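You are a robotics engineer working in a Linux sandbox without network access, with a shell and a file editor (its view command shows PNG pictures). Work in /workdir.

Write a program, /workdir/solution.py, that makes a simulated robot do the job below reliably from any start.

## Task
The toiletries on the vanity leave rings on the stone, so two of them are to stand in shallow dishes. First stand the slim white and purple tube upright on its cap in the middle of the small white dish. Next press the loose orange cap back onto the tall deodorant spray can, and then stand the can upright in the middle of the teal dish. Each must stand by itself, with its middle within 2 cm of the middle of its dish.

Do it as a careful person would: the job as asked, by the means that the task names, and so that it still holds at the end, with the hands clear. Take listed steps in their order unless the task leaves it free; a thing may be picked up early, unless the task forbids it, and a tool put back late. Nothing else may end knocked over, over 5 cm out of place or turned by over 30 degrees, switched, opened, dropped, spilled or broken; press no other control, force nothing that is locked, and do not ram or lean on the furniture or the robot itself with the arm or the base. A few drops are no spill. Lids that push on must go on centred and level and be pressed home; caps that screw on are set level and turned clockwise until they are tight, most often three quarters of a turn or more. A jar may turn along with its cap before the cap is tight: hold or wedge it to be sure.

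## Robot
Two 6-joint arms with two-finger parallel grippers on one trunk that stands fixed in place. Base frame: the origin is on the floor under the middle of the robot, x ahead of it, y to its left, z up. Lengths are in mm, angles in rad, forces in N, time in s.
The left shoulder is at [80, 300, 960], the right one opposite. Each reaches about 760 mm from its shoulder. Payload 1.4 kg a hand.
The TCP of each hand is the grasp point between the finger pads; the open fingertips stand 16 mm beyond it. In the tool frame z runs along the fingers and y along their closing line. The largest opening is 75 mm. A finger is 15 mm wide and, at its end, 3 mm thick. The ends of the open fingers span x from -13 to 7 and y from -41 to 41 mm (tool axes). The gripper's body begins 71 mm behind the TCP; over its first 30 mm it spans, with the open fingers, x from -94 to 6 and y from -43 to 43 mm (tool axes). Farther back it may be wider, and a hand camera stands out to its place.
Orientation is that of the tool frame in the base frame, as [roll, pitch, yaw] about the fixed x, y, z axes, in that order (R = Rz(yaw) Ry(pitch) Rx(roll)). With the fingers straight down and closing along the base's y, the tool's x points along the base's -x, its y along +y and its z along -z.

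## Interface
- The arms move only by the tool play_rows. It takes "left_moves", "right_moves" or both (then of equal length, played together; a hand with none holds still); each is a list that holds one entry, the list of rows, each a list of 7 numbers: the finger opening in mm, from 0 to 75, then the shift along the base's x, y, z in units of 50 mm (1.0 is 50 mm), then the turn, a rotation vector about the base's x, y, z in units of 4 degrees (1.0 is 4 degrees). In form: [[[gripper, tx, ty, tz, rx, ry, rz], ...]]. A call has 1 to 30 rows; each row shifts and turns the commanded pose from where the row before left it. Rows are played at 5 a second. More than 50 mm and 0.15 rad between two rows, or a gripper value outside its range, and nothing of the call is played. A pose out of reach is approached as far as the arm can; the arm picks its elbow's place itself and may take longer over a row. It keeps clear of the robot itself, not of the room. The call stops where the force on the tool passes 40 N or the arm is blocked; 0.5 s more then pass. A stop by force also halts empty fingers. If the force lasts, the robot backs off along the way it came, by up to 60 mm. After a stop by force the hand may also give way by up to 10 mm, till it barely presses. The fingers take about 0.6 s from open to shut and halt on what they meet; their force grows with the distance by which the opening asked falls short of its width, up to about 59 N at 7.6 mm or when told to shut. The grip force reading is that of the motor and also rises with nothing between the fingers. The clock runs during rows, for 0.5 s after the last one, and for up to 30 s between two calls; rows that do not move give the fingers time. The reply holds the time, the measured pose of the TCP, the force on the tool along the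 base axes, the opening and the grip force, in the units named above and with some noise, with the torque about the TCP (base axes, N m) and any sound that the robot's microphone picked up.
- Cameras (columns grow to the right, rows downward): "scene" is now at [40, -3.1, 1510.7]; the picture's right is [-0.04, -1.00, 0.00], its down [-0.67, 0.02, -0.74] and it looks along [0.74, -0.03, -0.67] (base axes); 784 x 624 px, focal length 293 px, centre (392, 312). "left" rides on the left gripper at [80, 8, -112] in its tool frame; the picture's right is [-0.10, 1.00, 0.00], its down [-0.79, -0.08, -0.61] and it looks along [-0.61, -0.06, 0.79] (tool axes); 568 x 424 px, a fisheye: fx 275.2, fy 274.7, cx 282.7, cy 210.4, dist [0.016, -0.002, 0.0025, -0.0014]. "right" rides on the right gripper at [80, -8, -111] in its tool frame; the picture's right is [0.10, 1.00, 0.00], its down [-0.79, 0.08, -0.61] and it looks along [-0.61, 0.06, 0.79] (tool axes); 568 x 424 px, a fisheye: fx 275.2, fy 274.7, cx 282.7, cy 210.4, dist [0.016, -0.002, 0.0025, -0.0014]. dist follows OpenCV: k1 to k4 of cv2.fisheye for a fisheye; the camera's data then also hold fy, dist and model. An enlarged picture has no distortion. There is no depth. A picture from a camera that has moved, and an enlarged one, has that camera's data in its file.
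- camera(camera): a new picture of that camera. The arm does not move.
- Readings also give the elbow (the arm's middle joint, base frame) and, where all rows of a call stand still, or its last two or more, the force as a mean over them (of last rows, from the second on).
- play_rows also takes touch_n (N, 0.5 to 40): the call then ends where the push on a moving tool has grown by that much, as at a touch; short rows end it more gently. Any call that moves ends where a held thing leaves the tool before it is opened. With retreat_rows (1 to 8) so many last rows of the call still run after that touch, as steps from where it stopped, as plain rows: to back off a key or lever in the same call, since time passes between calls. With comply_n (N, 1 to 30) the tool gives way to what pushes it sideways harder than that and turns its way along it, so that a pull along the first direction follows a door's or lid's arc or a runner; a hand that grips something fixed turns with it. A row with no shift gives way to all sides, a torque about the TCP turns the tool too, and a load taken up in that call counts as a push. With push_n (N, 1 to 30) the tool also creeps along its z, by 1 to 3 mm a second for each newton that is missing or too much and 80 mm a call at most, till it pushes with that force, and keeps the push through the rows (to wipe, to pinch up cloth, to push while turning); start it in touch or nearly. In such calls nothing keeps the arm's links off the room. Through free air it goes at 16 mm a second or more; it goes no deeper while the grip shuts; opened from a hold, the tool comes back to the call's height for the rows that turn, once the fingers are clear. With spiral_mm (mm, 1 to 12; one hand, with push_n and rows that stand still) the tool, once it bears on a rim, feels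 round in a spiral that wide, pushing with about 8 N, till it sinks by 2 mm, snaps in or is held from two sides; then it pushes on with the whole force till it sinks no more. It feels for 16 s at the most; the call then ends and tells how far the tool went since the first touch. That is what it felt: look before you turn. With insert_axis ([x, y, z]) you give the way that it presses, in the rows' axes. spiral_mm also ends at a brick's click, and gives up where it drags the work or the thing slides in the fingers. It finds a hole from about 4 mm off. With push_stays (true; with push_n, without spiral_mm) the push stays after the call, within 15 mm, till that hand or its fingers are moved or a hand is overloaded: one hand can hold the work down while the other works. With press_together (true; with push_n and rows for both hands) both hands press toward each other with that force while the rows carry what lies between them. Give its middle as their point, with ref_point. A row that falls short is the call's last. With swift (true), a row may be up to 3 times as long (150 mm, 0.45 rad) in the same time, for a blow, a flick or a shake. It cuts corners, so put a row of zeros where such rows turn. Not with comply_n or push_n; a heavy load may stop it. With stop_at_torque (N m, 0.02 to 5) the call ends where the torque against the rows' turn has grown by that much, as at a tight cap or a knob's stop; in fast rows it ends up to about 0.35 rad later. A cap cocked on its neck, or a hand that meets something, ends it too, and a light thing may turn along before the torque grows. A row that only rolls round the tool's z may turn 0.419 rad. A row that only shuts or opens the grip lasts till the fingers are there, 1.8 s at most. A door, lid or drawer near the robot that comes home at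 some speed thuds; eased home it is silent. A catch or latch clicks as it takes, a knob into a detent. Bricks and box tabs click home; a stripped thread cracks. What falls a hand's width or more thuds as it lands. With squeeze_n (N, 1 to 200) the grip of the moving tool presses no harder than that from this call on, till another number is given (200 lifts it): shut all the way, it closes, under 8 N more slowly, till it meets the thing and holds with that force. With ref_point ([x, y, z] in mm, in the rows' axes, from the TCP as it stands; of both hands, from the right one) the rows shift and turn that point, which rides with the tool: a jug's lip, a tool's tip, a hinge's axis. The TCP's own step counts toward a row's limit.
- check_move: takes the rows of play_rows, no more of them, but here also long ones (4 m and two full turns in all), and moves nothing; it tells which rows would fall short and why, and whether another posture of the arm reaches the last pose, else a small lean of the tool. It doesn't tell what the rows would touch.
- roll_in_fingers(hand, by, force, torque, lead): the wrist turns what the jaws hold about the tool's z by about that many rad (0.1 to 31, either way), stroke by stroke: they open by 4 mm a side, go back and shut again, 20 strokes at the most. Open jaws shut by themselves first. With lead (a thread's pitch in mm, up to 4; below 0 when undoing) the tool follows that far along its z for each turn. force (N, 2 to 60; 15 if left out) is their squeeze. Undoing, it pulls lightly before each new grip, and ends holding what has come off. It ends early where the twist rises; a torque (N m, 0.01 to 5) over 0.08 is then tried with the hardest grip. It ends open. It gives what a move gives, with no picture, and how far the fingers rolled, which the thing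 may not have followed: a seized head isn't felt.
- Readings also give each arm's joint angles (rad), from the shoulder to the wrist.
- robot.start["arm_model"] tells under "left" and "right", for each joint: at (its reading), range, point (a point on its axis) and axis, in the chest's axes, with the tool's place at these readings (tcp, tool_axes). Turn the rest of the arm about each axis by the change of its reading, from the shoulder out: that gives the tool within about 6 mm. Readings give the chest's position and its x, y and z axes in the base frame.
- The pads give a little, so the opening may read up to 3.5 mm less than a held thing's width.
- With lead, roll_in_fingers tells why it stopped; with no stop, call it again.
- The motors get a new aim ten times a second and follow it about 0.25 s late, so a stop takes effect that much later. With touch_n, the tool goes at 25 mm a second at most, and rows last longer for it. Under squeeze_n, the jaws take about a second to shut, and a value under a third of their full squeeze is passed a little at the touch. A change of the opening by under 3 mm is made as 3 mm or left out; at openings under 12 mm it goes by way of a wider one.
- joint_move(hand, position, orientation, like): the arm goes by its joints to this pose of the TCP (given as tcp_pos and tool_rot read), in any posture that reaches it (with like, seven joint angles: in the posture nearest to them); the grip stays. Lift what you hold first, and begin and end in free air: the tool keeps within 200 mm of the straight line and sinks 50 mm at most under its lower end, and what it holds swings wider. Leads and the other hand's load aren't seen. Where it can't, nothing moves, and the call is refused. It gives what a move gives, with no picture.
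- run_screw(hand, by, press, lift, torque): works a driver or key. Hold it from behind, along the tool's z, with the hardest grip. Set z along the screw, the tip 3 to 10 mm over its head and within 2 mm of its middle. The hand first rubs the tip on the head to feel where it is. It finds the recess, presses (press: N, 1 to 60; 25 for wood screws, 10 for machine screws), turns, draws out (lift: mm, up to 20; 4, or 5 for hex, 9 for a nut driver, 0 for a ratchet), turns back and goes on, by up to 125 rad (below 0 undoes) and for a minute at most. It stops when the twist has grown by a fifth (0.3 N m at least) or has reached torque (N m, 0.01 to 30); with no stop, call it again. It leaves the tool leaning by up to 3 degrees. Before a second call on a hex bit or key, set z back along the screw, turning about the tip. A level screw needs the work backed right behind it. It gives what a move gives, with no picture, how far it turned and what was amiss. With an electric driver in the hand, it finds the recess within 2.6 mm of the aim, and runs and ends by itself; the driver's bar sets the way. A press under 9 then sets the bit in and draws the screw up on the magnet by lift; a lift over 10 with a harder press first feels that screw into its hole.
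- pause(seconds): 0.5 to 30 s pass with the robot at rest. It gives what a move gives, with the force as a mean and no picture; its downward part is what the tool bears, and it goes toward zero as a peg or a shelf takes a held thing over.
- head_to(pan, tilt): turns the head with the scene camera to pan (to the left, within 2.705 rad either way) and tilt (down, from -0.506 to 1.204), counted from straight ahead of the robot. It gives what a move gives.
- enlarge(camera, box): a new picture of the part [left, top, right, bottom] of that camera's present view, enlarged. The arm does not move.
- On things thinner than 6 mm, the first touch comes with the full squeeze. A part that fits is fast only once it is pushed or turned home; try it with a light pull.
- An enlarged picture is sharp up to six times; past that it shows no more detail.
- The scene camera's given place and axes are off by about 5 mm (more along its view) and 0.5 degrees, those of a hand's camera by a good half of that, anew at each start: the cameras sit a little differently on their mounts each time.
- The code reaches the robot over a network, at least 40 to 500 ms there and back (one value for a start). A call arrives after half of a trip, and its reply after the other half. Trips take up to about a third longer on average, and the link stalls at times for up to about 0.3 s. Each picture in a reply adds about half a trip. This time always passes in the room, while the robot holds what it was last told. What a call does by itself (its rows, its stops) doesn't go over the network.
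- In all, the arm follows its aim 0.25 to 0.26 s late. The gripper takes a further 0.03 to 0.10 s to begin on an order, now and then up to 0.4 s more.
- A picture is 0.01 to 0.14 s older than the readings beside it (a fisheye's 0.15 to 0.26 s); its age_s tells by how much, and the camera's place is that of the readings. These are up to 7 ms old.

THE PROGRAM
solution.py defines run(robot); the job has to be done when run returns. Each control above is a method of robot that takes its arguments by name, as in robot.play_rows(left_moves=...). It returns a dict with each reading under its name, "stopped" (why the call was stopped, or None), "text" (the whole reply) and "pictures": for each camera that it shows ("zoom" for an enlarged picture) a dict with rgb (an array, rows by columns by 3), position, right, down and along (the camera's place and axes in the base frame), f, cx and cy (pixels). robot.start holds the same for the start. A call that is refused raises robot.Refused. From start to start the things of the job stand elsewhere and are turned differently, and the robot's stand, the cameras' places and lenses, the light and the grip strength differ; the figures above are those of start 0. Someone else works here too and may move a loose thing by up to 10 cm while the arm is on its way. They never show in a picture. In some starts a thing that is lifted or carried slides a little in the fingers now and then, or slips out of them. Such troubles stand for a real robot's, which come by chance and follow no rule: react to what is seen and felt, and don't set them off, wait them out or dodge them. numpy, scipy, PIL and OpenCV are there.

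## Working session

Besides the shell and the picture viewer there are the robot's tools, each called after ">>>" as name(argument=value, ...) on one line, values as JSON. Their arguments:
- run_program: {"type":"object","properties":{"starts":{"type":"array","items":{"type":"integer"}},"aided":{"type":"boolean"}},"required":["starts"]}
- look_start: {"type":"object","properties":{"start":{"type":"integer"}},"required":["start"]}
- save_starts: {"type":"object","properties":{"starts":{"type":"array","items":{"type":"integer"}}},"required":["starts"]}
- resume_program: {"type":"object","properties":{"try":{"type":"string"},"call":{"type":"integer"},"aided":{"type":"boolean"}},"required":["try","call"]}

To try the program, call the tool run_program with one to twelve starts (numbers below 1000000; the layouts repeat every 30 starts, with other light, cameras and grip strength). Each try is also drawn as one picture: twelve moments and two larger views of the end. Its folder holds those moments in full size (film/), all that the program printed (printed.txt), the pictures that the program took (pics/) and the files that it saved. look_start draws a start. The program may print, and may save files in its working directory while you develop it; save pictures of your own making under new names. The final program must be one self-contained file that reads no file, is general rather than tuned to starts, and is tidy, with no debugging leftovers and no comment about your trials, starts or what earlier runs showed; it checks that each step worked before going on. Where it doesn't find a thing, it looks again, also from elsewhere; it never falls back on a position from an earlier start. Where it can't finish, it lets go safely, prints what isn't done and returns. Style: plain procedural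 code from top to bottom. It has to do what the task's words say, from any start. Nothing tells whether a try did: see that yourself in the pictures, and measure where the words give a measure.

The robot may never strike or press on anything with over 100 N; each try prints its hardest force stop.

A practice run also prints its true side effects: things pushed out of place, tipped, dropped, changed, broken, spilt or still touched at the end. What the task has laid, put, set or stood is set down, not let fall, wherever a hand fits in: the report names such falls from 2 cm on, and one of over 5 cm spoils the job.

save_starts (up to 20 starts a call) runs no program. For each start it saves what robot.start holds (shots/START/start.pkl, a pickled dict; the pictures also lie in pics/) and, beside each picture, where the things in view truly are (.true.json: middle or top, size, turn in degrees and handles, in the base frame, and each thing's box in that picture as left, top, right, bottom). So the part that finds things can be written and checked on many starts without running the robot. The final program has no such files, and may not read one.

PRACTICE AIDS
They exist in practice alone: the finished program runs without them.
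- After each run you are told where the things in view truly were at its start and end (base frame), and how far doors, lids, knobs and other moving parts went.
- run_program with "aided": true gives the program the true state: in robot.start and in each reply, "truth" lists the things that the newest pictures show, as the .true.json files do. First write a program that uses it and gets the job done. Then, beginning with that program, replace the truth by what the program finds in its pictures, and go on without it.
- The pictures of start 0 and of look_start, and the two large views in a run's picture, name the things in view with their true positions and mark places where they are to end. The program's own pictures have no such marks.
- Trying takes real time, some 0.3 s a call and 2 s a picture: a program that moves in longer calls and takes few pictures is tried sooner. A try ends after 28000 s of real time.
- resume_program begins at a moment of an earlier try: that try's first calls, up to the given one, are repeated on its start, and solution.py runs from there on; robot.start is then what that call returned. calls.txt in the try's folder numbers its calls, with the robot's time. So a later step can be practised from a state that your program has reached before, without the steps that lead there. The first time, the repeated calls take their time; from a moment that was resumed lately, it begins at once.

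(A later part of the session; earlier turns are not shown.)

>>> run_program(starts=[113,114,25,5,120,121,122,123], aided=true)

```text
start 113: the program ran to its end; ended at 341 s after 248 calls; force stops 0; side effects: none; picture: runs/029_start113/film.png
truly, at the start (base frame, mm): night serum middle [466.0, 145.0, 950.0], turned -137.0 degrees; shell dish middle [470.0, 20.0, 906.0], turned 0.0 degrees; deodorant spray middle [602.0, -62.0, 986.0], turned 61.0 degrees; ring dish middle [480.0, -110.0, 908.0], turned 0.0 degrees; deodorant cap middle [550.0, 210.0, 914.0], turned 0.0 degrees; top vanity drawer middle [593.0, -9.0, 765.0], slid to 0.0 (shut 0.0, open 390.0); jar candle middle [660.0, 48.0, 932.0], turned 0.0 degrees
truly, at the end (base frame, mm): night serum middle [474.0, 19.0, 957.0], turned -154.0 degrees; shell dish middle [470.0, 20.0, 906.0], turned 0.0 degrees; deodorant spray middle [479.0, -109.0, 993.0], turned 60.0 degrees; ring dish middle [480.0, -110.0, 908.0], turned 0.0 degrees; deodorant cap middle [479.0, -109.0, 1072.0], turned -37.0 degrees
truly, parts that move: top vanity drawer slides from 0 (shut) to 390 (open) mm: 0 at the start, 0 to 0 on the way, 0 at the end; hand soap pump slides from 0 (shut) to 14 (open) mm: -0 at the start, -0 to -0 on the way, -0 at the end; rose hand wash pump slides from 0 (shut) to 14 (open) mm: -0 at the start, -0 to -0 on the way, -0 at the end; middle vanity drawer slides from 0 (shut) to 390 (open) mm: 0 at the start, 0 to 0 on the way, 0 at the end; right sink hot tap turns from 0 (shut) to 80 (open) degrees: 0 at the start, 0 to 0 on the way, 0 at the end; left sink cold tap turns from 0 (shut) to 80 (open) degrees: 0 at the start, 0 to 0 on the way, 0 at the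 end; dental tape lid turns from 0 (shut) to 120 (open) degrees: -0 at the start, -0 to -0 on the way, -0 at the end
All done.

start 114: the program ran to its end; ended at 407 s after 270 calls; force stops 0; side effects: none; picture: runs/029_start114/film.png
truly, at the start (base frame, mm): night serum middle [468.0, 127.0, 950.0], turned 7.0 degrees; shell dish middle [520.0, 20.0, 906.0], turned 0.0 degrees; deodorant spray middle [705.0, -136.0, 986.0], turned 67.0 degrees; ring dish middle [530.0, -110.0, 908.0], turned 0.0 degrees; deodorant cap middle [600.0, 210.0, 914.0], turned 0.0 degrees; top vanity drawer middle [643.0, -9.0, 765.0], slid to 0.0 (shut 0.0, open 390.0); jar candle middle [710.0, 48.0, 932.0], turned 0.0 degrees; hand soap middle [812.0, 255.0, 971.0], turned -50.0 degrees
truly, at the end (base frame, mm): night serum middle [522.0, 18.0, 957.0], turned -2.0 degrees; shell dish middle [520.0, 20.0, 906.0], turned 0.0 degrees; deodorant spray middle [534.0, -106.0, 993.0], turned 68.0 degrees; ring dish middle [530.0, -110.0, 908.0], turned 0.0 degrees; deodorant cap middle [534.0, -106.0, 1072.0], turned -43.0 degrees
truly, parts that move: top vanity drawer slides from 0 (shut) to 390 (open) mm: 0 at the start, 0 to 0 on the way, 0 at the end; dental tape lid turns from 0 (shut) to 120 (open) degrees: -0 at the start, -0 to -0 on the way, -0 at the end; hand soap pump slides from 0 (shut) to 14 (open) mm: -0 at the start, -0 to -0 on the way, -0 at the end; rose hand wash pump slides from 0 (shut) to 14 (open) mm: -0 at the start, -0 to -0 on the way, -0 at the end; middle vanity drawer slides from 0 (shut) to 390 (open) mm: 0 at the start, 0 to 0 on the way, 0 at the end; right sink hot tap turns from 0 (shut) to 80 (open)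 degrees: 0 at the start, 0 to 0 on the way, 0 at the end; left sink cold tap turns from 0 (shut) to 80 (open) degrees: 0 at the start, 0 to 0 on the way, 0 at the end
All done.

start 25: the program ran to its end; ended at 315 s after 198 calls; force stops 0; side effects: none; picture: runs/029_start25/film.png
truly, at the start (base frame, mm): night serum middle [417.0, 167.0, 950.0], turned -66.0 degrees; shell dish middle [420.0, 20.0, 906.0], turned 0.0 degrees; deodorant spray middle [596.0, -182.0, 986.0], turned -67.0 degrees; ring dish middle [430.0, -110.0, 908.0], turned 0.0 degrees; deodorant cap middle [500.0, 210.0, 914.0], turned 0.0 degrees; top vanity drawer middle [543.0, -9.0, 765.0], slid to 0.0 (shut 0.0, open 390.0); jar candle middle [610.0, 48.0, 932.0], turned 0.0 degrees; hand soap middle [712.0, 255.0, 971.0], turned -50.0 degrees; hand soap pump middle [706.0, 250.0, 1074.0], slid to -0.0 (shut 0.0, open 14.0)
truly, at the end (base frame, mm): night serum middle [421.0, 18.0, 957.0], turned -59.0 degrees; shell dish middle [420.0, 20.0, 906.0], turned 0.0 degrees; deodorant spray middle [433.0, -107.0, 993.0], turned -50.0 degrees; ring dish middle [430.0, -110.0, 908.0], turned 0.0 degrees; deodorant cap middle [433.0, -107.0, 1072.0], turned 21.0 degrees; hand soap pump middle [706.0, 250.0, 1074.0], slid to -0.0 (shut 0.0, open 14.0)
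truly, parts that move: top vanity drawer slides from 0 (shut) to 390 (open) mm: 0 at the start, 0 to 0 on the way, 0 at the end; hand soap pump slides from 0 (shut) to 14 (open) mm: -0 at the start, -0 to -0 on the way, -0 at the end; rose hand wash pump slides from 0 (shut) to 14 (open) mm: -0 at the start, -0 to -0 on the way, -0 at the end; middle vanity drawer slides from 0 (shut) to 390 (open) mm: 0 at the start, 0 to 0 on the way, 0 at the end; left sink cold tap turns from 0 (shut) to 80 (open) degrees: 0 at the start, 0 to 0 on the way, 0 at the end; right sink hot tap turns from 0 (shut) to 80 (open) degrees: 0 at the start, 0 to 0 on the way, 0 at the end
All done.

start 5: the program ran to its end; ended at 409 s after 280 calls; force stops 0; side effects: none; picture: runs/029_start5/film.png
truly, at the start (base frame, mm): night serum middle [567.0, 80.0, 950.0], turned 133.0 degrees; shell dish middle [470.0, 20.0, 906.0], turned 0.0 degrees; deodorant spray middle [453.0, -217.0, 986.0], turned 46.0 degrees; ring dish middle [480.0, -110.0, 908.0], turned 0.0 degrees; deodorant cap middle [550.0, 210.0, 914.0], turned 0.0 degrees; top vanity drawer middle [593.0, -9.0, 765.0], slid to 0.0 (shut 0.0, open 390.0); jar candle middle [660.0, 48.0, 932.0], turned 0.0 degrees
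truly, at the end (base frame, mm): night serum middle [474.0, 16.0, 957.0], turned 123.0 degrees; shell dish middle [470.0, 20.0, 906.0], turned 0.0 degrees; deodorant spray middle [479.0, -107.0, 993.0], turned 60.0 degrees; ring dish middle [480.0, -110.0, 908.0], turned 0.0 degrees; deodorant cap middle [479.0, -107.0, 1072.0], turned -26.0 degrees
truly, parts that move: top vanity drawer slides from 0 (shut) to 390 (open) mm: 0 at the start, 0 to 0 on the way, 0 at the end; hand soap pump slides from 0 (shut) to 14 (open) mm: -0 at the start, -0 to -0 on the way, -0 at the end; rose hand wash pump slides from 0 (shut) to 14 (open) mm: -0 at the start, -0 to -0 on the way, -0 at the end; middle vanity drawer slides from 0 (shut) to 390 (open) mm: 0 at the start, 0 to 0 on the way, 0 at the end; left sink cold tap turns from 0 (shut) to 80 (open) degrees: 0 at the start, 0 to 0 on the way, 0 at the end; dental tape lid turns from 0 (shut) to 120 (open) degrees: -0 at the start, -0 to -0 on the way, -0 at the end
All done.

start 120: the program ran to its end; ended at 469 s after 330 calls; force stops 0; side effects: none; picture: runs/029_start120/film.png
truly, at the start (base frame, mm): night serum middle [547.0, 158.0, 950.0], turned 121.0 degrees; shell dish middle [520.0, 70.0, 906.0], turned 0.0 degrees; deodorant spray middle [639.0, -30.0, 986.0], turned 165.0 degrees; ring dish middle [530.0, -60.0, 908.0], turned 0.0 degrees; deodorant cap middle [600.0, 260.0, 914.0], turned 0.0 degrees; jar candle middle [710.0, 98.0, 932.0], turned 0.0 degrees; top vanity drawer middle [643.0, 41.0, 765.0], slid to 0.0 (shut 0.0, open 390.0); hand soap middle [812.0, 305.0, 971.0], turned -50.0 degrees
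truly, at the end (base frame, mm): night serum middle [524.0, 66.0, 957.0], turned 93.0 degrees; shell dish middle [520.0, 70.0, 906.0], turned 0.0 degrees; deodorant spray middle [527.0, -58.0, 993.0], turned 165.0 degrees; ring dish middle [522.0, -62.0, 908.0], turned -2.0 degrees; deodorant cap middle [527.0, -58.0, 1072.0], turned -34.0 degrees
truly, parts that move: top vanity drawer slides from 0 (shut) to 390 (open) mm: 0 at the start, 0 to 0 on the way, 0 at the end; dental tape lid turns from 0 (shut) to 120 (open) degrees: -0 at the start, -0 to -0 on the way, -0 at the end; hand soap pump slides from 0 (shut) to 14 (open) mm: -0 at the start, -0 to -0 on the way, -0 at the end; rose hand wash pump slides from 0 (shut) to 14 (open) mm: -0 at the start, -0 to -0 on the way, -0 at the end; middle vanity drawer slides from 0 (shut) to 390 (open) mm: 0 at the start, 0 to 0 on the way, 0 at the end; right sink hot tap turns from 0 (shut) to 80 (open) degrees: 0 at the start, 0 to 0 on the way, 0 at the end; left sink cold tap turns from 0 (shut) to 80 (open) degrees: 0 at the start, 0 to 0 on the way, 0 at the end
All done.

start 121: the program ran to its end; ended at 308 s after 201 calls; force stops 0; side effects: none; picture: runs/029_start121/film.png
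truly, at the start (base frame, mm): night serum middle [523.0, 114.0, 950.0], turned 9.0 degrees; shell dish middle [470.0, 20.0, 906.0], turned 0.0 degrees; deodorant spray middle [582.0, -192.0, 986.0], turned -114.0 degrees; ring dish middle [480.0, -110.0, 908.0], turned 0.0 degrees; deodorant cap middle [550.0, 210.0, 914.0], turned 0.0 degrees; top vanity drawer middle [593.0, -9.0, 765.0], slid to 0.0 (shut 0.0, open 390.0); jar candle middle [660.0, 48.0, 932.0], turned 0.0 degrees
truly, at the end (base frame, mm): night serum middle [475.0, 18.0, 957.0], turned -5.0 degrees; shell dish middle [470.0, 20.0, 906.0], turned 0.0 degrees; deodorant spray middle [485.0, -107.0, 993.0], turned -103.0 degrees; ring dish middle [480.0, -110.0, 908.0], turned 0.0 degrees; deodorant cap middle [485.0, -107.0, 1072.0], turned -19.0 degrees
truly, parts that move: top vanity drawer slides from 0 (shut) to 390 (open) mm: 0 at the start, 0 to 0 on the way, 0 at the end; hand soap pump slides from 0 (shut) to 14 (open) mm: -0 at the start, -0 to -0 on the way, -0 at the end; rose hand wash pump slides from 0 (shut) to 14 (open) mm: -0 at the start, -0 to -0 on the way, -0 at the end; middle vanity drawer slides from 0 (shut) to 390 (open) mm: 0 at the start, 0 to 0 on the way, 0 at the end; left sink cold tap turns from 0 (shut) to 80 (open) degrees: 0 at the start, 0 to 0 on the way, 0 at the end; right sink hot tap turns from 0 (shut) to 80 (open) degrees: 0 at the start, 0 to 0 on the way, 0 at the end
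All done.

start 122: the program ran to its end; ended at 330 s after 233 calls; force stops 0; side effects: none; picture: runs/029_start122/film.png
truly, at the start (base frame, mm): night serum middle [438.0, 100.0, 950.0], turned 31.0 degrees; shell dish middle [470.0, 20.0, 906.0], turned 0.0 degrees; deodorant spray middle [633.0, -154.0, 986.0], turned -136.0 degrees; ring dish middle [480.0, -110.0, 908.0], turned 0.0 degrees; deodorant cap middle [550.0, 210.0, 914.0], turned 0.0 degrees; top vanity drawer middle [593.0, -9.0, 765.0], slid to 0.0 (shut 0.0, open 390.0); jar candle middle [660.0, 48.0, 932.0], turned 0.0 degrees
truly, at the end (base frame, mm): night serum middle [475.0, 15.0, 957.0], turned 30.0 degrees; shell dish middle [470.0, 20.0, 906.0], turned 0.0 degrees; deodorant spray middle [483.0, -107.0, 993.0], turned -125.0 degrees; ring dish middle [480.0, -110.0, 908.0], turned 0.0 degrees; deodorant cap middle [483.0, -107.0, 1072.0], turned -9.0 degrees
truly, parts that move: top vanity drawer slides from 0 (shut) to 390 (open) mm: 0 at the start, 0 to 0 on the way, 0 at the end; hand soap pump slides from 0 (shut) to 14 (open) mm: -0 at the start, -0 to -0 on the way, -0 at the end; rose hand wash pump slides from 0 (shut) to 14 (open) mm: -0 at the start, -0 to -0 on the way, -0 at the end; middle vanity drawer slides from 0 (shut) to 390 (open) mm: 0 at the start, 0 to 0 on the way, 0 at the end; right sink hot tap turns from 0 (shut) to 80 (open) degrees: 0 at the start, 0 to 0 on the way, 0 at the end; left sink cold tap turns from 0 (shut) to 80 (open) degrees: 0 at the start, 0 to 0 on the way, 0 at the end
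All done.

start 123: the program ran to its end; ended at 367 s after 255 calls; force stops 0; side effects: none; picture: runs/029_start123/film.png
truly, at the start (base frame, mm): night serum middle [669.0, 164.0, 950.0], turned 93.0 degrees; shell dish middle [520.0, 20.0, 906.0], turned 0.0 degrees; deodorant spray middle [640.0, -141.0, 986.0], turned 48.0 degrees; ring dish middle [530.0, -110.0, 908.0], turned 0.0 degrees; deodorant cap middle [600.0, 210.0, 914.0], turned 0.0 degrees; top vanity drawer middle [643.0, -9.0, 765.0], slid to 0.0 (shut 0.0, open 390.0); jar candle middle [710.0, 48.0, 932.0], turned 0.0 degrees; hand soap middle [812.0, 255.0, 971.0], turned -50.0 degrees
truly, at the end (base frame, mm): night serum middle [527.0, 13.0, 957.0], turned 75.0 degrees; shell dish middle [520.0, 20.0, 906.0], turned 0.0 degrees; deodorant spray middle [534.0, -106.0, 993.0], turned 62.0 degrees; ring dish middle [530.0, -110.0, 908.0], turned 0.0 degrees; deodorant cap middle [534.0, -106.0, 1072.0], turned -32.0 degrees
truly, parts that move: top vanity drawer slides from 0 (shut) to 390 (open) mm: 0 at the start, 0 to 0 on the way, 0 at the end; dental tape lid turns from 0 (shut) to 120 (open) degrees: -0 at the start, -0 to -0 on the way, -0 at the end; hand soap pump slides from 0 (shut) to 14 (open) mm: -0 at the start, -0 to -0 on the way, -0 at the end; left sink cold tap turns from 0 (shut) to 80 (open) degrees: 0 at the start, 0 to 0 on the way, 0 at the end; rose hand wash pump slides from 0 (shut) to 14 (open) mm: -0 at the start, -0 to -0 on the way, -0 at the end; middle vanity drawer slides from 0 (shut) to 390 (open) mm: 0 at the start, 0 to 0 on the way, 0 at the end; right sink hot tap turns from 0 (shut) to 80 (open) degrees: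 0 at the start, 0 to 0 on the way, 0 at the end
All done.
```

```bash
cd /workdir/dev; python t37.py 029 | sed 's/\. /./g' | tr '\n' '|' | sed 's/== /\n/g'; for d in ../runs/029_*; do echo -n "$(grep -c ' pick ' $d/detail.txt)/$(grep -c 'load held' $d/detail.txt) "; done
```

```text
029_start113 All done.; |17 tube g28.5: ...........down[1] |69 can g49.0: .........down[2] |116 cap g45.8: ....down[-0]g44.6 |154 cap g45.0: ...........pressed 17.50 True down[-0]g48.2 |212 capped g49.0: .......down[-5] |
029_start114 All done.; |19 tube g23.8: ...........down[-0] |65 can g49.3: 16[20]g47.2t8 after[2]t8 down[-0] |93 can g48.6: ..g47.9 .......down[1] |141 cap g44.8: ....down[0] |181 cap g44.8: ...........pressed 12.50 True down[-1]g47.6 |236 capped g47.9: .......down[1] |
029_start120 All done.; |19 tube g28.0: ..............down[0] |81 can g48.4: 08/12.5[26] after[0] down[0] |109 can g48.0: .13/12.5[54] after[-0] !!' 5 (right):  left the tool; the co after[3]g12.8 down[3] |138 can g48.0: .08/3.5[62]t7 after[1]t7 .t8 .t10 !!'right hand out of reach, approached as far as the arm can: row 2 (r .t9 .t8 .t7 .t7 .t6 .t7 .t6 .t6 down[4] |197 cap g43.6: .../1.0 .down[-0] |239 cap g44.4: ...........pressed 17.50 True down[-1]g47.6 |295 capped g48.0: .......down[-4] |
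029_start121 All done.; |19 tube g23.4: ...........down[1] |73 cap g44.5: ....down[-0] |113 cap g46.8: ...........pressed 17.50 True down[-0]g50.7 |168 capped g49.1: ...t6 ....down[-1] |
029_start122 All done.; |19 tube g29.8: .........down[1] |62 can g49.6: ...t6 ......down[-2] |109 cap g45.0: ....down[0] |146 cap g47.7: ...........pressed 17.50 True down[1]g52.1 |202 capped g49.6: .......down[-3] |
029_start123 All done.; |18 tube g30.7: ...............down[0] |76 can g48.5: ...t6 .....down[1] |123 cap g44.8: ....down[1] |161 cap g45.1: ........g44.0 ...pressed 15.00 True down[-0]g47.7 |217 capped g48.1: .t6 .t9 .t8 .t8 .t7 .t6 .t6 down[-10] |
/029_start25 All done.; |17 tube g20.2: ............down[-1] |68 cap g44.5: ....down[-0] |105 cap g46.7: ...g45.1 ........pressed 17.50 True down[-1]g48.3 |161 capped g48.0: ...t6 .....down[-7] |
s/029_start5 All done.; |19 tube g22.8: ..........down[1] |68 cap g45.0: ....down[0] |106 cap g45.0: ...........pressed 17.50 True down[0]g48.6 |163 capped g48.6: ......down[-1] |207 capped g48.3: ..t7 .t6 down[-9] |248 capped g48.6: ..t8 .t6 down[-7] |5/5 6/6 7/7 4/4 5/5 5/5 4/4 6/6 
```

```bash
cd /workdir/dev; echo 5; awk '$1>=163' ../runs/029_start5/detail.txt | grep -E "found (capped|teal)|load (held|carried|seen|above|down|let)|lower|sight.*teal dish|from head|no contact" | cut -c1-175; echo 120; awk '$1>=109 && $1<=186' ../runs/029_start120/detail.txt | grep -vE " sight|found (candle|white|tube|cap )" | cut -c1-150
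```

```text
5
163 load held capped can gap 48.60 true [ 450. -220.  895.] tilt 0 belief-true [-0.5 -3.1  0. ]
178  sight right teal dish shift [ 0.2 -1.2 15.6] teal  0.41 [-1.3 -0.6  1.3] candl 0.42 [-7.4 -4.6  2.4] white 0.31 [ 0.8 -1.   2.2] tube 0.79 [3.1 2.3 0.3]
178 load carried capped can gap 48.60 true [ 476. -113.  938.] tilt 2 belief-true [-4.9 -2.2  1.2]
178 load seen capped can 0.41 [-1.5 -1.1 -0. ]
182 load above capped can gap 48.60 true [ 483. -107.  931.] tilt 1 belief-true [-3.3 -2.7 -0.3] belief-goal [-0.3  0.3 28.7]
189 lower [ 0.8  2.4  3.1  2.   0.6 -0. ] contact [ 2.   0.7 -0.7]
190 load down capped can gap 48.60 true [ 484. -107.  902.] tilt 0 belief-true [ 0.4 -1.5 -0.7]
191 load let go capped can gap 73.80 true [ 485. -106.  902.] tilt 0 belief-true [ 4.3 -1.2  2.1]
195   found teal dish 0.87 [ 488.5 -112.2  895. ] [0. 0. 0.] 0
195   found capped can 0.76 [ 501.4 -109.6  902. ] [ 7.9 -1.4  0. ] 0
207 load held capped can gap 48.30 true [ 488. -106.  902.] tilt 2 belief-true [ 5.3 -2.2  0. ]
216  sight right teal dish shift [-2.2  1.6 15.4] teal  0.47 [-2.4 -1.1  2.4] candl 0.30 [-0.8 -1.  -0.3] white 0.32 [-1.4 -4.1  5.1] tube 0.77 [1.7 1.4 0.9]
216 load carried capped can gap 48.30 true [ 471. -112.  935.] tilt 6 belief-true [-4.3 -1.4 -4.8]
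216 load seen capped can 0.41 [-6.  -2.1 -0. ]
219 load above capped can gap 48.30 true [ 485. -109.  940.] tilt 3 belief-true [-5.3 -0.6 -6.4] belief-goal [-0.3  0.4 31.6]
230 lower [5.5 2.6 4.  1.4 3.  1.7 2.5 3.1 0.1 0.4] contact [ 3.   1.4 -8.6]
231 load down capped can gap 48.30 true [ 488. -108.  902.] tilt 1 belief-true [-0.5  1.8 -8.8]
232 load let go capped can gap 73.20 true [ 486. -106.  902.] tilt 1 belief-true [ 1.6 -0.3 -8.7]
236   found teal dish 0.87 [ 489.  -111.6  895. ] [0. 0. 0.] 0
236   found capped can 0.77 [ 503.4 -110.8  902. ] [ 8.3 -2.3  0. ] 0
248 load held capped can gap 48.60 true [ 490. -106.  902.] tilt 2 belief-true [ 4.8 -4.4  0. ]
257  sight right teal dish shift [-1.4  0.1 14.4] teal  0.50 [-1.3 -0.7  1.4] candl 0.34 [ 5.7 10.  -1.5] white 0.30 [-3.9 -5.2  5.2] tube 0.77 [ 1.1  4.3 -0.3]
257 load carried capped can gap 48.60 true [ 473. -115.  937.] tilt 6 belief-true [-2.8 -1.1 -4.2]
257 load seen capped can 0.39 [-6.6 -2.8 -0. ]
261 load above capped can gap 48.60 true [ 477. -110.  937.] tilt 4 belief-true [ 2.1 -0.3 -4.7] belief-goal [-0.9 -0.3 30.3]
274 lower [ 4.4  2.8  3.3  1.   2.7  1.9  3.3 -0.   1.8  2.3  0.4 -0.2] contact [ 3.1  1.3 -7.4]
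275 load down capped can gap 48.60 true [ 481. -109.  902.] tilt 1 belief-true [ 7.1  3.2 -7.4]
276 load let go capped can gap 73.50 true [ 479. -107.  902.] tilt 1 belief-true [10.7  1.7 -6.3]
280   found teal dish 0.86 [ 488.8 -112.   895. ] [0. 0. 0.] 0
280   found capped can 0.76 [ 495.7 -111.2  902. ] [ 7.8 -2.2  0. ] 0
120
109 load held can gap 48.00 true [633. -36. 895.] tilt 1 belief-true [-0.7  1.4  0. ]
112 load lifted can gap 48.00 true [633. -37. 910.] tilt 1 belief-true [-2.3  2.4  0.7]
113 load watch 0.98 0.0 can gap 48.00 true [633. -37. 910.] tilt 1 belief-true [-2.6  2.2  0.7]
113 put None right cost 0 room 59 pitch 30 yaw 16 open 75 way 37
115 load watch 0.13 12.5 can gap 48.00 true [636. -36. 895.] tilt 1 belief-true [-10.2  -0.3  54. ]
115 load carried can gap 48.00 true [636. -36. 895.] tilt 1 belief-true [-10.2  -0.3  54. ]
117 load after stop can gap 48.00 true [636. -36. 895.] tilt 1 belief-true [-9.9 -0.5 -0. ]
117 put None right cost 0 room 112 pitch 30 yaw 16 open 75 way 37
118 !! ['stopped in row 5 (right hand): the held thing left the tool; the commanded pose is now the measured one']
119 load carried can gap 28.40 true [616. -45. 895.] tilt 0 belief-true [-7.  -1.6 17.1]
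121 load after stop can gap 12.80 true [612. -47. 895.] tilt 0 belief-true [-2.2  0.2  2.9]
121 load down can gap 12.80 true [612. -47. 895.] tilt 0 belief-true [-2.2  0.2  2.9]
122 load let go can gap 74.80 true [611. -47. 895.] tilt 0 belief-true [-0.8  0.3  3.2]
126   found teal dish 1.03 [528.7 -55.1 895. ] [0. 0. 0.] 0
126   found can 0.50 [612.6 -42.4 895. ] [ 2.9 -0.2  0. ] 0
126 stopover None
126 can spot [ -24.2 -246.8    0. ]
126 pick can right cost 21 room 42 pitch 30 yaw 25 open 75 way 37
138 load held can gap 48.00 true [611. -46. 895.] tilt 0 belief-true [ 2.7 -0.9 -0. ]
141 load lifted can gap 48.00 true [608. -47. 916.] tilt 1 belief-true [ 2.6 -1.4  0.3]
142 load watch 0.87 0.0 can gap 48.00 true [608. -47. 916.] tilt 1 belief-true [ 2.6 -1.   0.3]
142 put None right cost 0 room 54 pitch 30 yaw 16 open 75 way 37
144 load watch 0.08 3.5 can gap 47.60 true [616. -44. 894.] tilt 7 belief-true [-4.  -6.7 61.6]
144 load carried can gap 47.60 true [616. -44. 894.] tilt 7 belief-true [-4.  -6.7 61.6]
146 load after stop can gap 47.60 true [616. -44. 894.] tilt 7 belief-true [-4.2 -7.1  1. ]
146 put None right cost 0 room 115 pitch 30 yaw 16 open 75 way 37
148 load watch 0.99 0.0 can gap 47.60 true [612. -46. 919.] tilt 8 belief-true [-6.2 -9.1  2.2]
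150 load watch 1.00 0.0 can gap 47.60 true [598. -52. 942.] tilt 10 belief-true [ -9.2 -10.8   4.3]
151 !! ['right hand out of reach, approached as far as the arm can: row 2 (row 2: the arm is stretched; short by 18.0 m']
152 load watch 1.00 0.0 can gap 47.60 true [591. -56. 970.] tilt 9 belief-true [-6.1 -8.4  2.8]
154 load watch 1.00 0.0 can gap 47.60 true [577. -75. 986.] tilt 8 belief-true [ -6.2 -10.3   2.5]
156 load watch 1.00 0.0 can gap 47.60 true [561. -98. 991.] tilt 7 belief-true [-5.7 -9.8  2.8]
158 load watch 1.00 0.0 can gap 47.60 true [ 535. -127.  993.] tilt 7 belief-true [-3.7 -8.9  1.3]
160 load watch 1.00 0.0 can gap 47.60 true [ 509. -155.  996.] tilt 6 belief-true [-3.5 -8.3  1.3]
162 load watch 1.00 0.0 can gap 47.60 true [ 495. -170.  979.] tilt 7 belief-true [-4.6 -8.7  1.1]
164 load watch 1.00 0.0 can gap 47.60 true [ 493. -171.  944.] tilt 6 belief-true [-3.9 -7.9  1.8]
166 load watch 1.00 0.0 can gap 47.60 true [ 493. -171.  914.] tilt 6 belief-true [-4.  -8.6  1.5]
167 load carried can gap 47.60 true [ 493. -171.  914.] tilt 6 belief-true [-6.5 -4.7  4. ]
167 load seen can 0.64 [ 6.1  1.6 -0. ]
168 load above can gap 47.60 true [ 495. -175.  912.] tilt 5 belief-true [ 1.5 -2.4  3.9] belief-goal [-0.5 -0.2 20.9]
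178 lower [ 1.5  4.   1.8 -0.   0.3  0.4  0.2  0.2  0.4] contact [1.1 0.7 0.9]
179 load down can gap 47.60 true [ 496. -175.  894.] tilt 4 belief-true [ 5.5 -0.5  3.5]
180 load let go can gap 75.20 true [ 488. -177.  895.] tilt 0 belief-true [13.6  0.9  4.4]
184   found teal dish 0.86 [519.7 -57.5 895. ] [0. 0. 0.] 0
184   found can 0.46 [ 481.6 -170.3  895. ] [-4.1  2.2  0. ] 0
184 stopover [-32.5 116.2   0. ]
184 pick cap left cost 23 room 19 pitch 38 yaw -4 open 75 way 46
```

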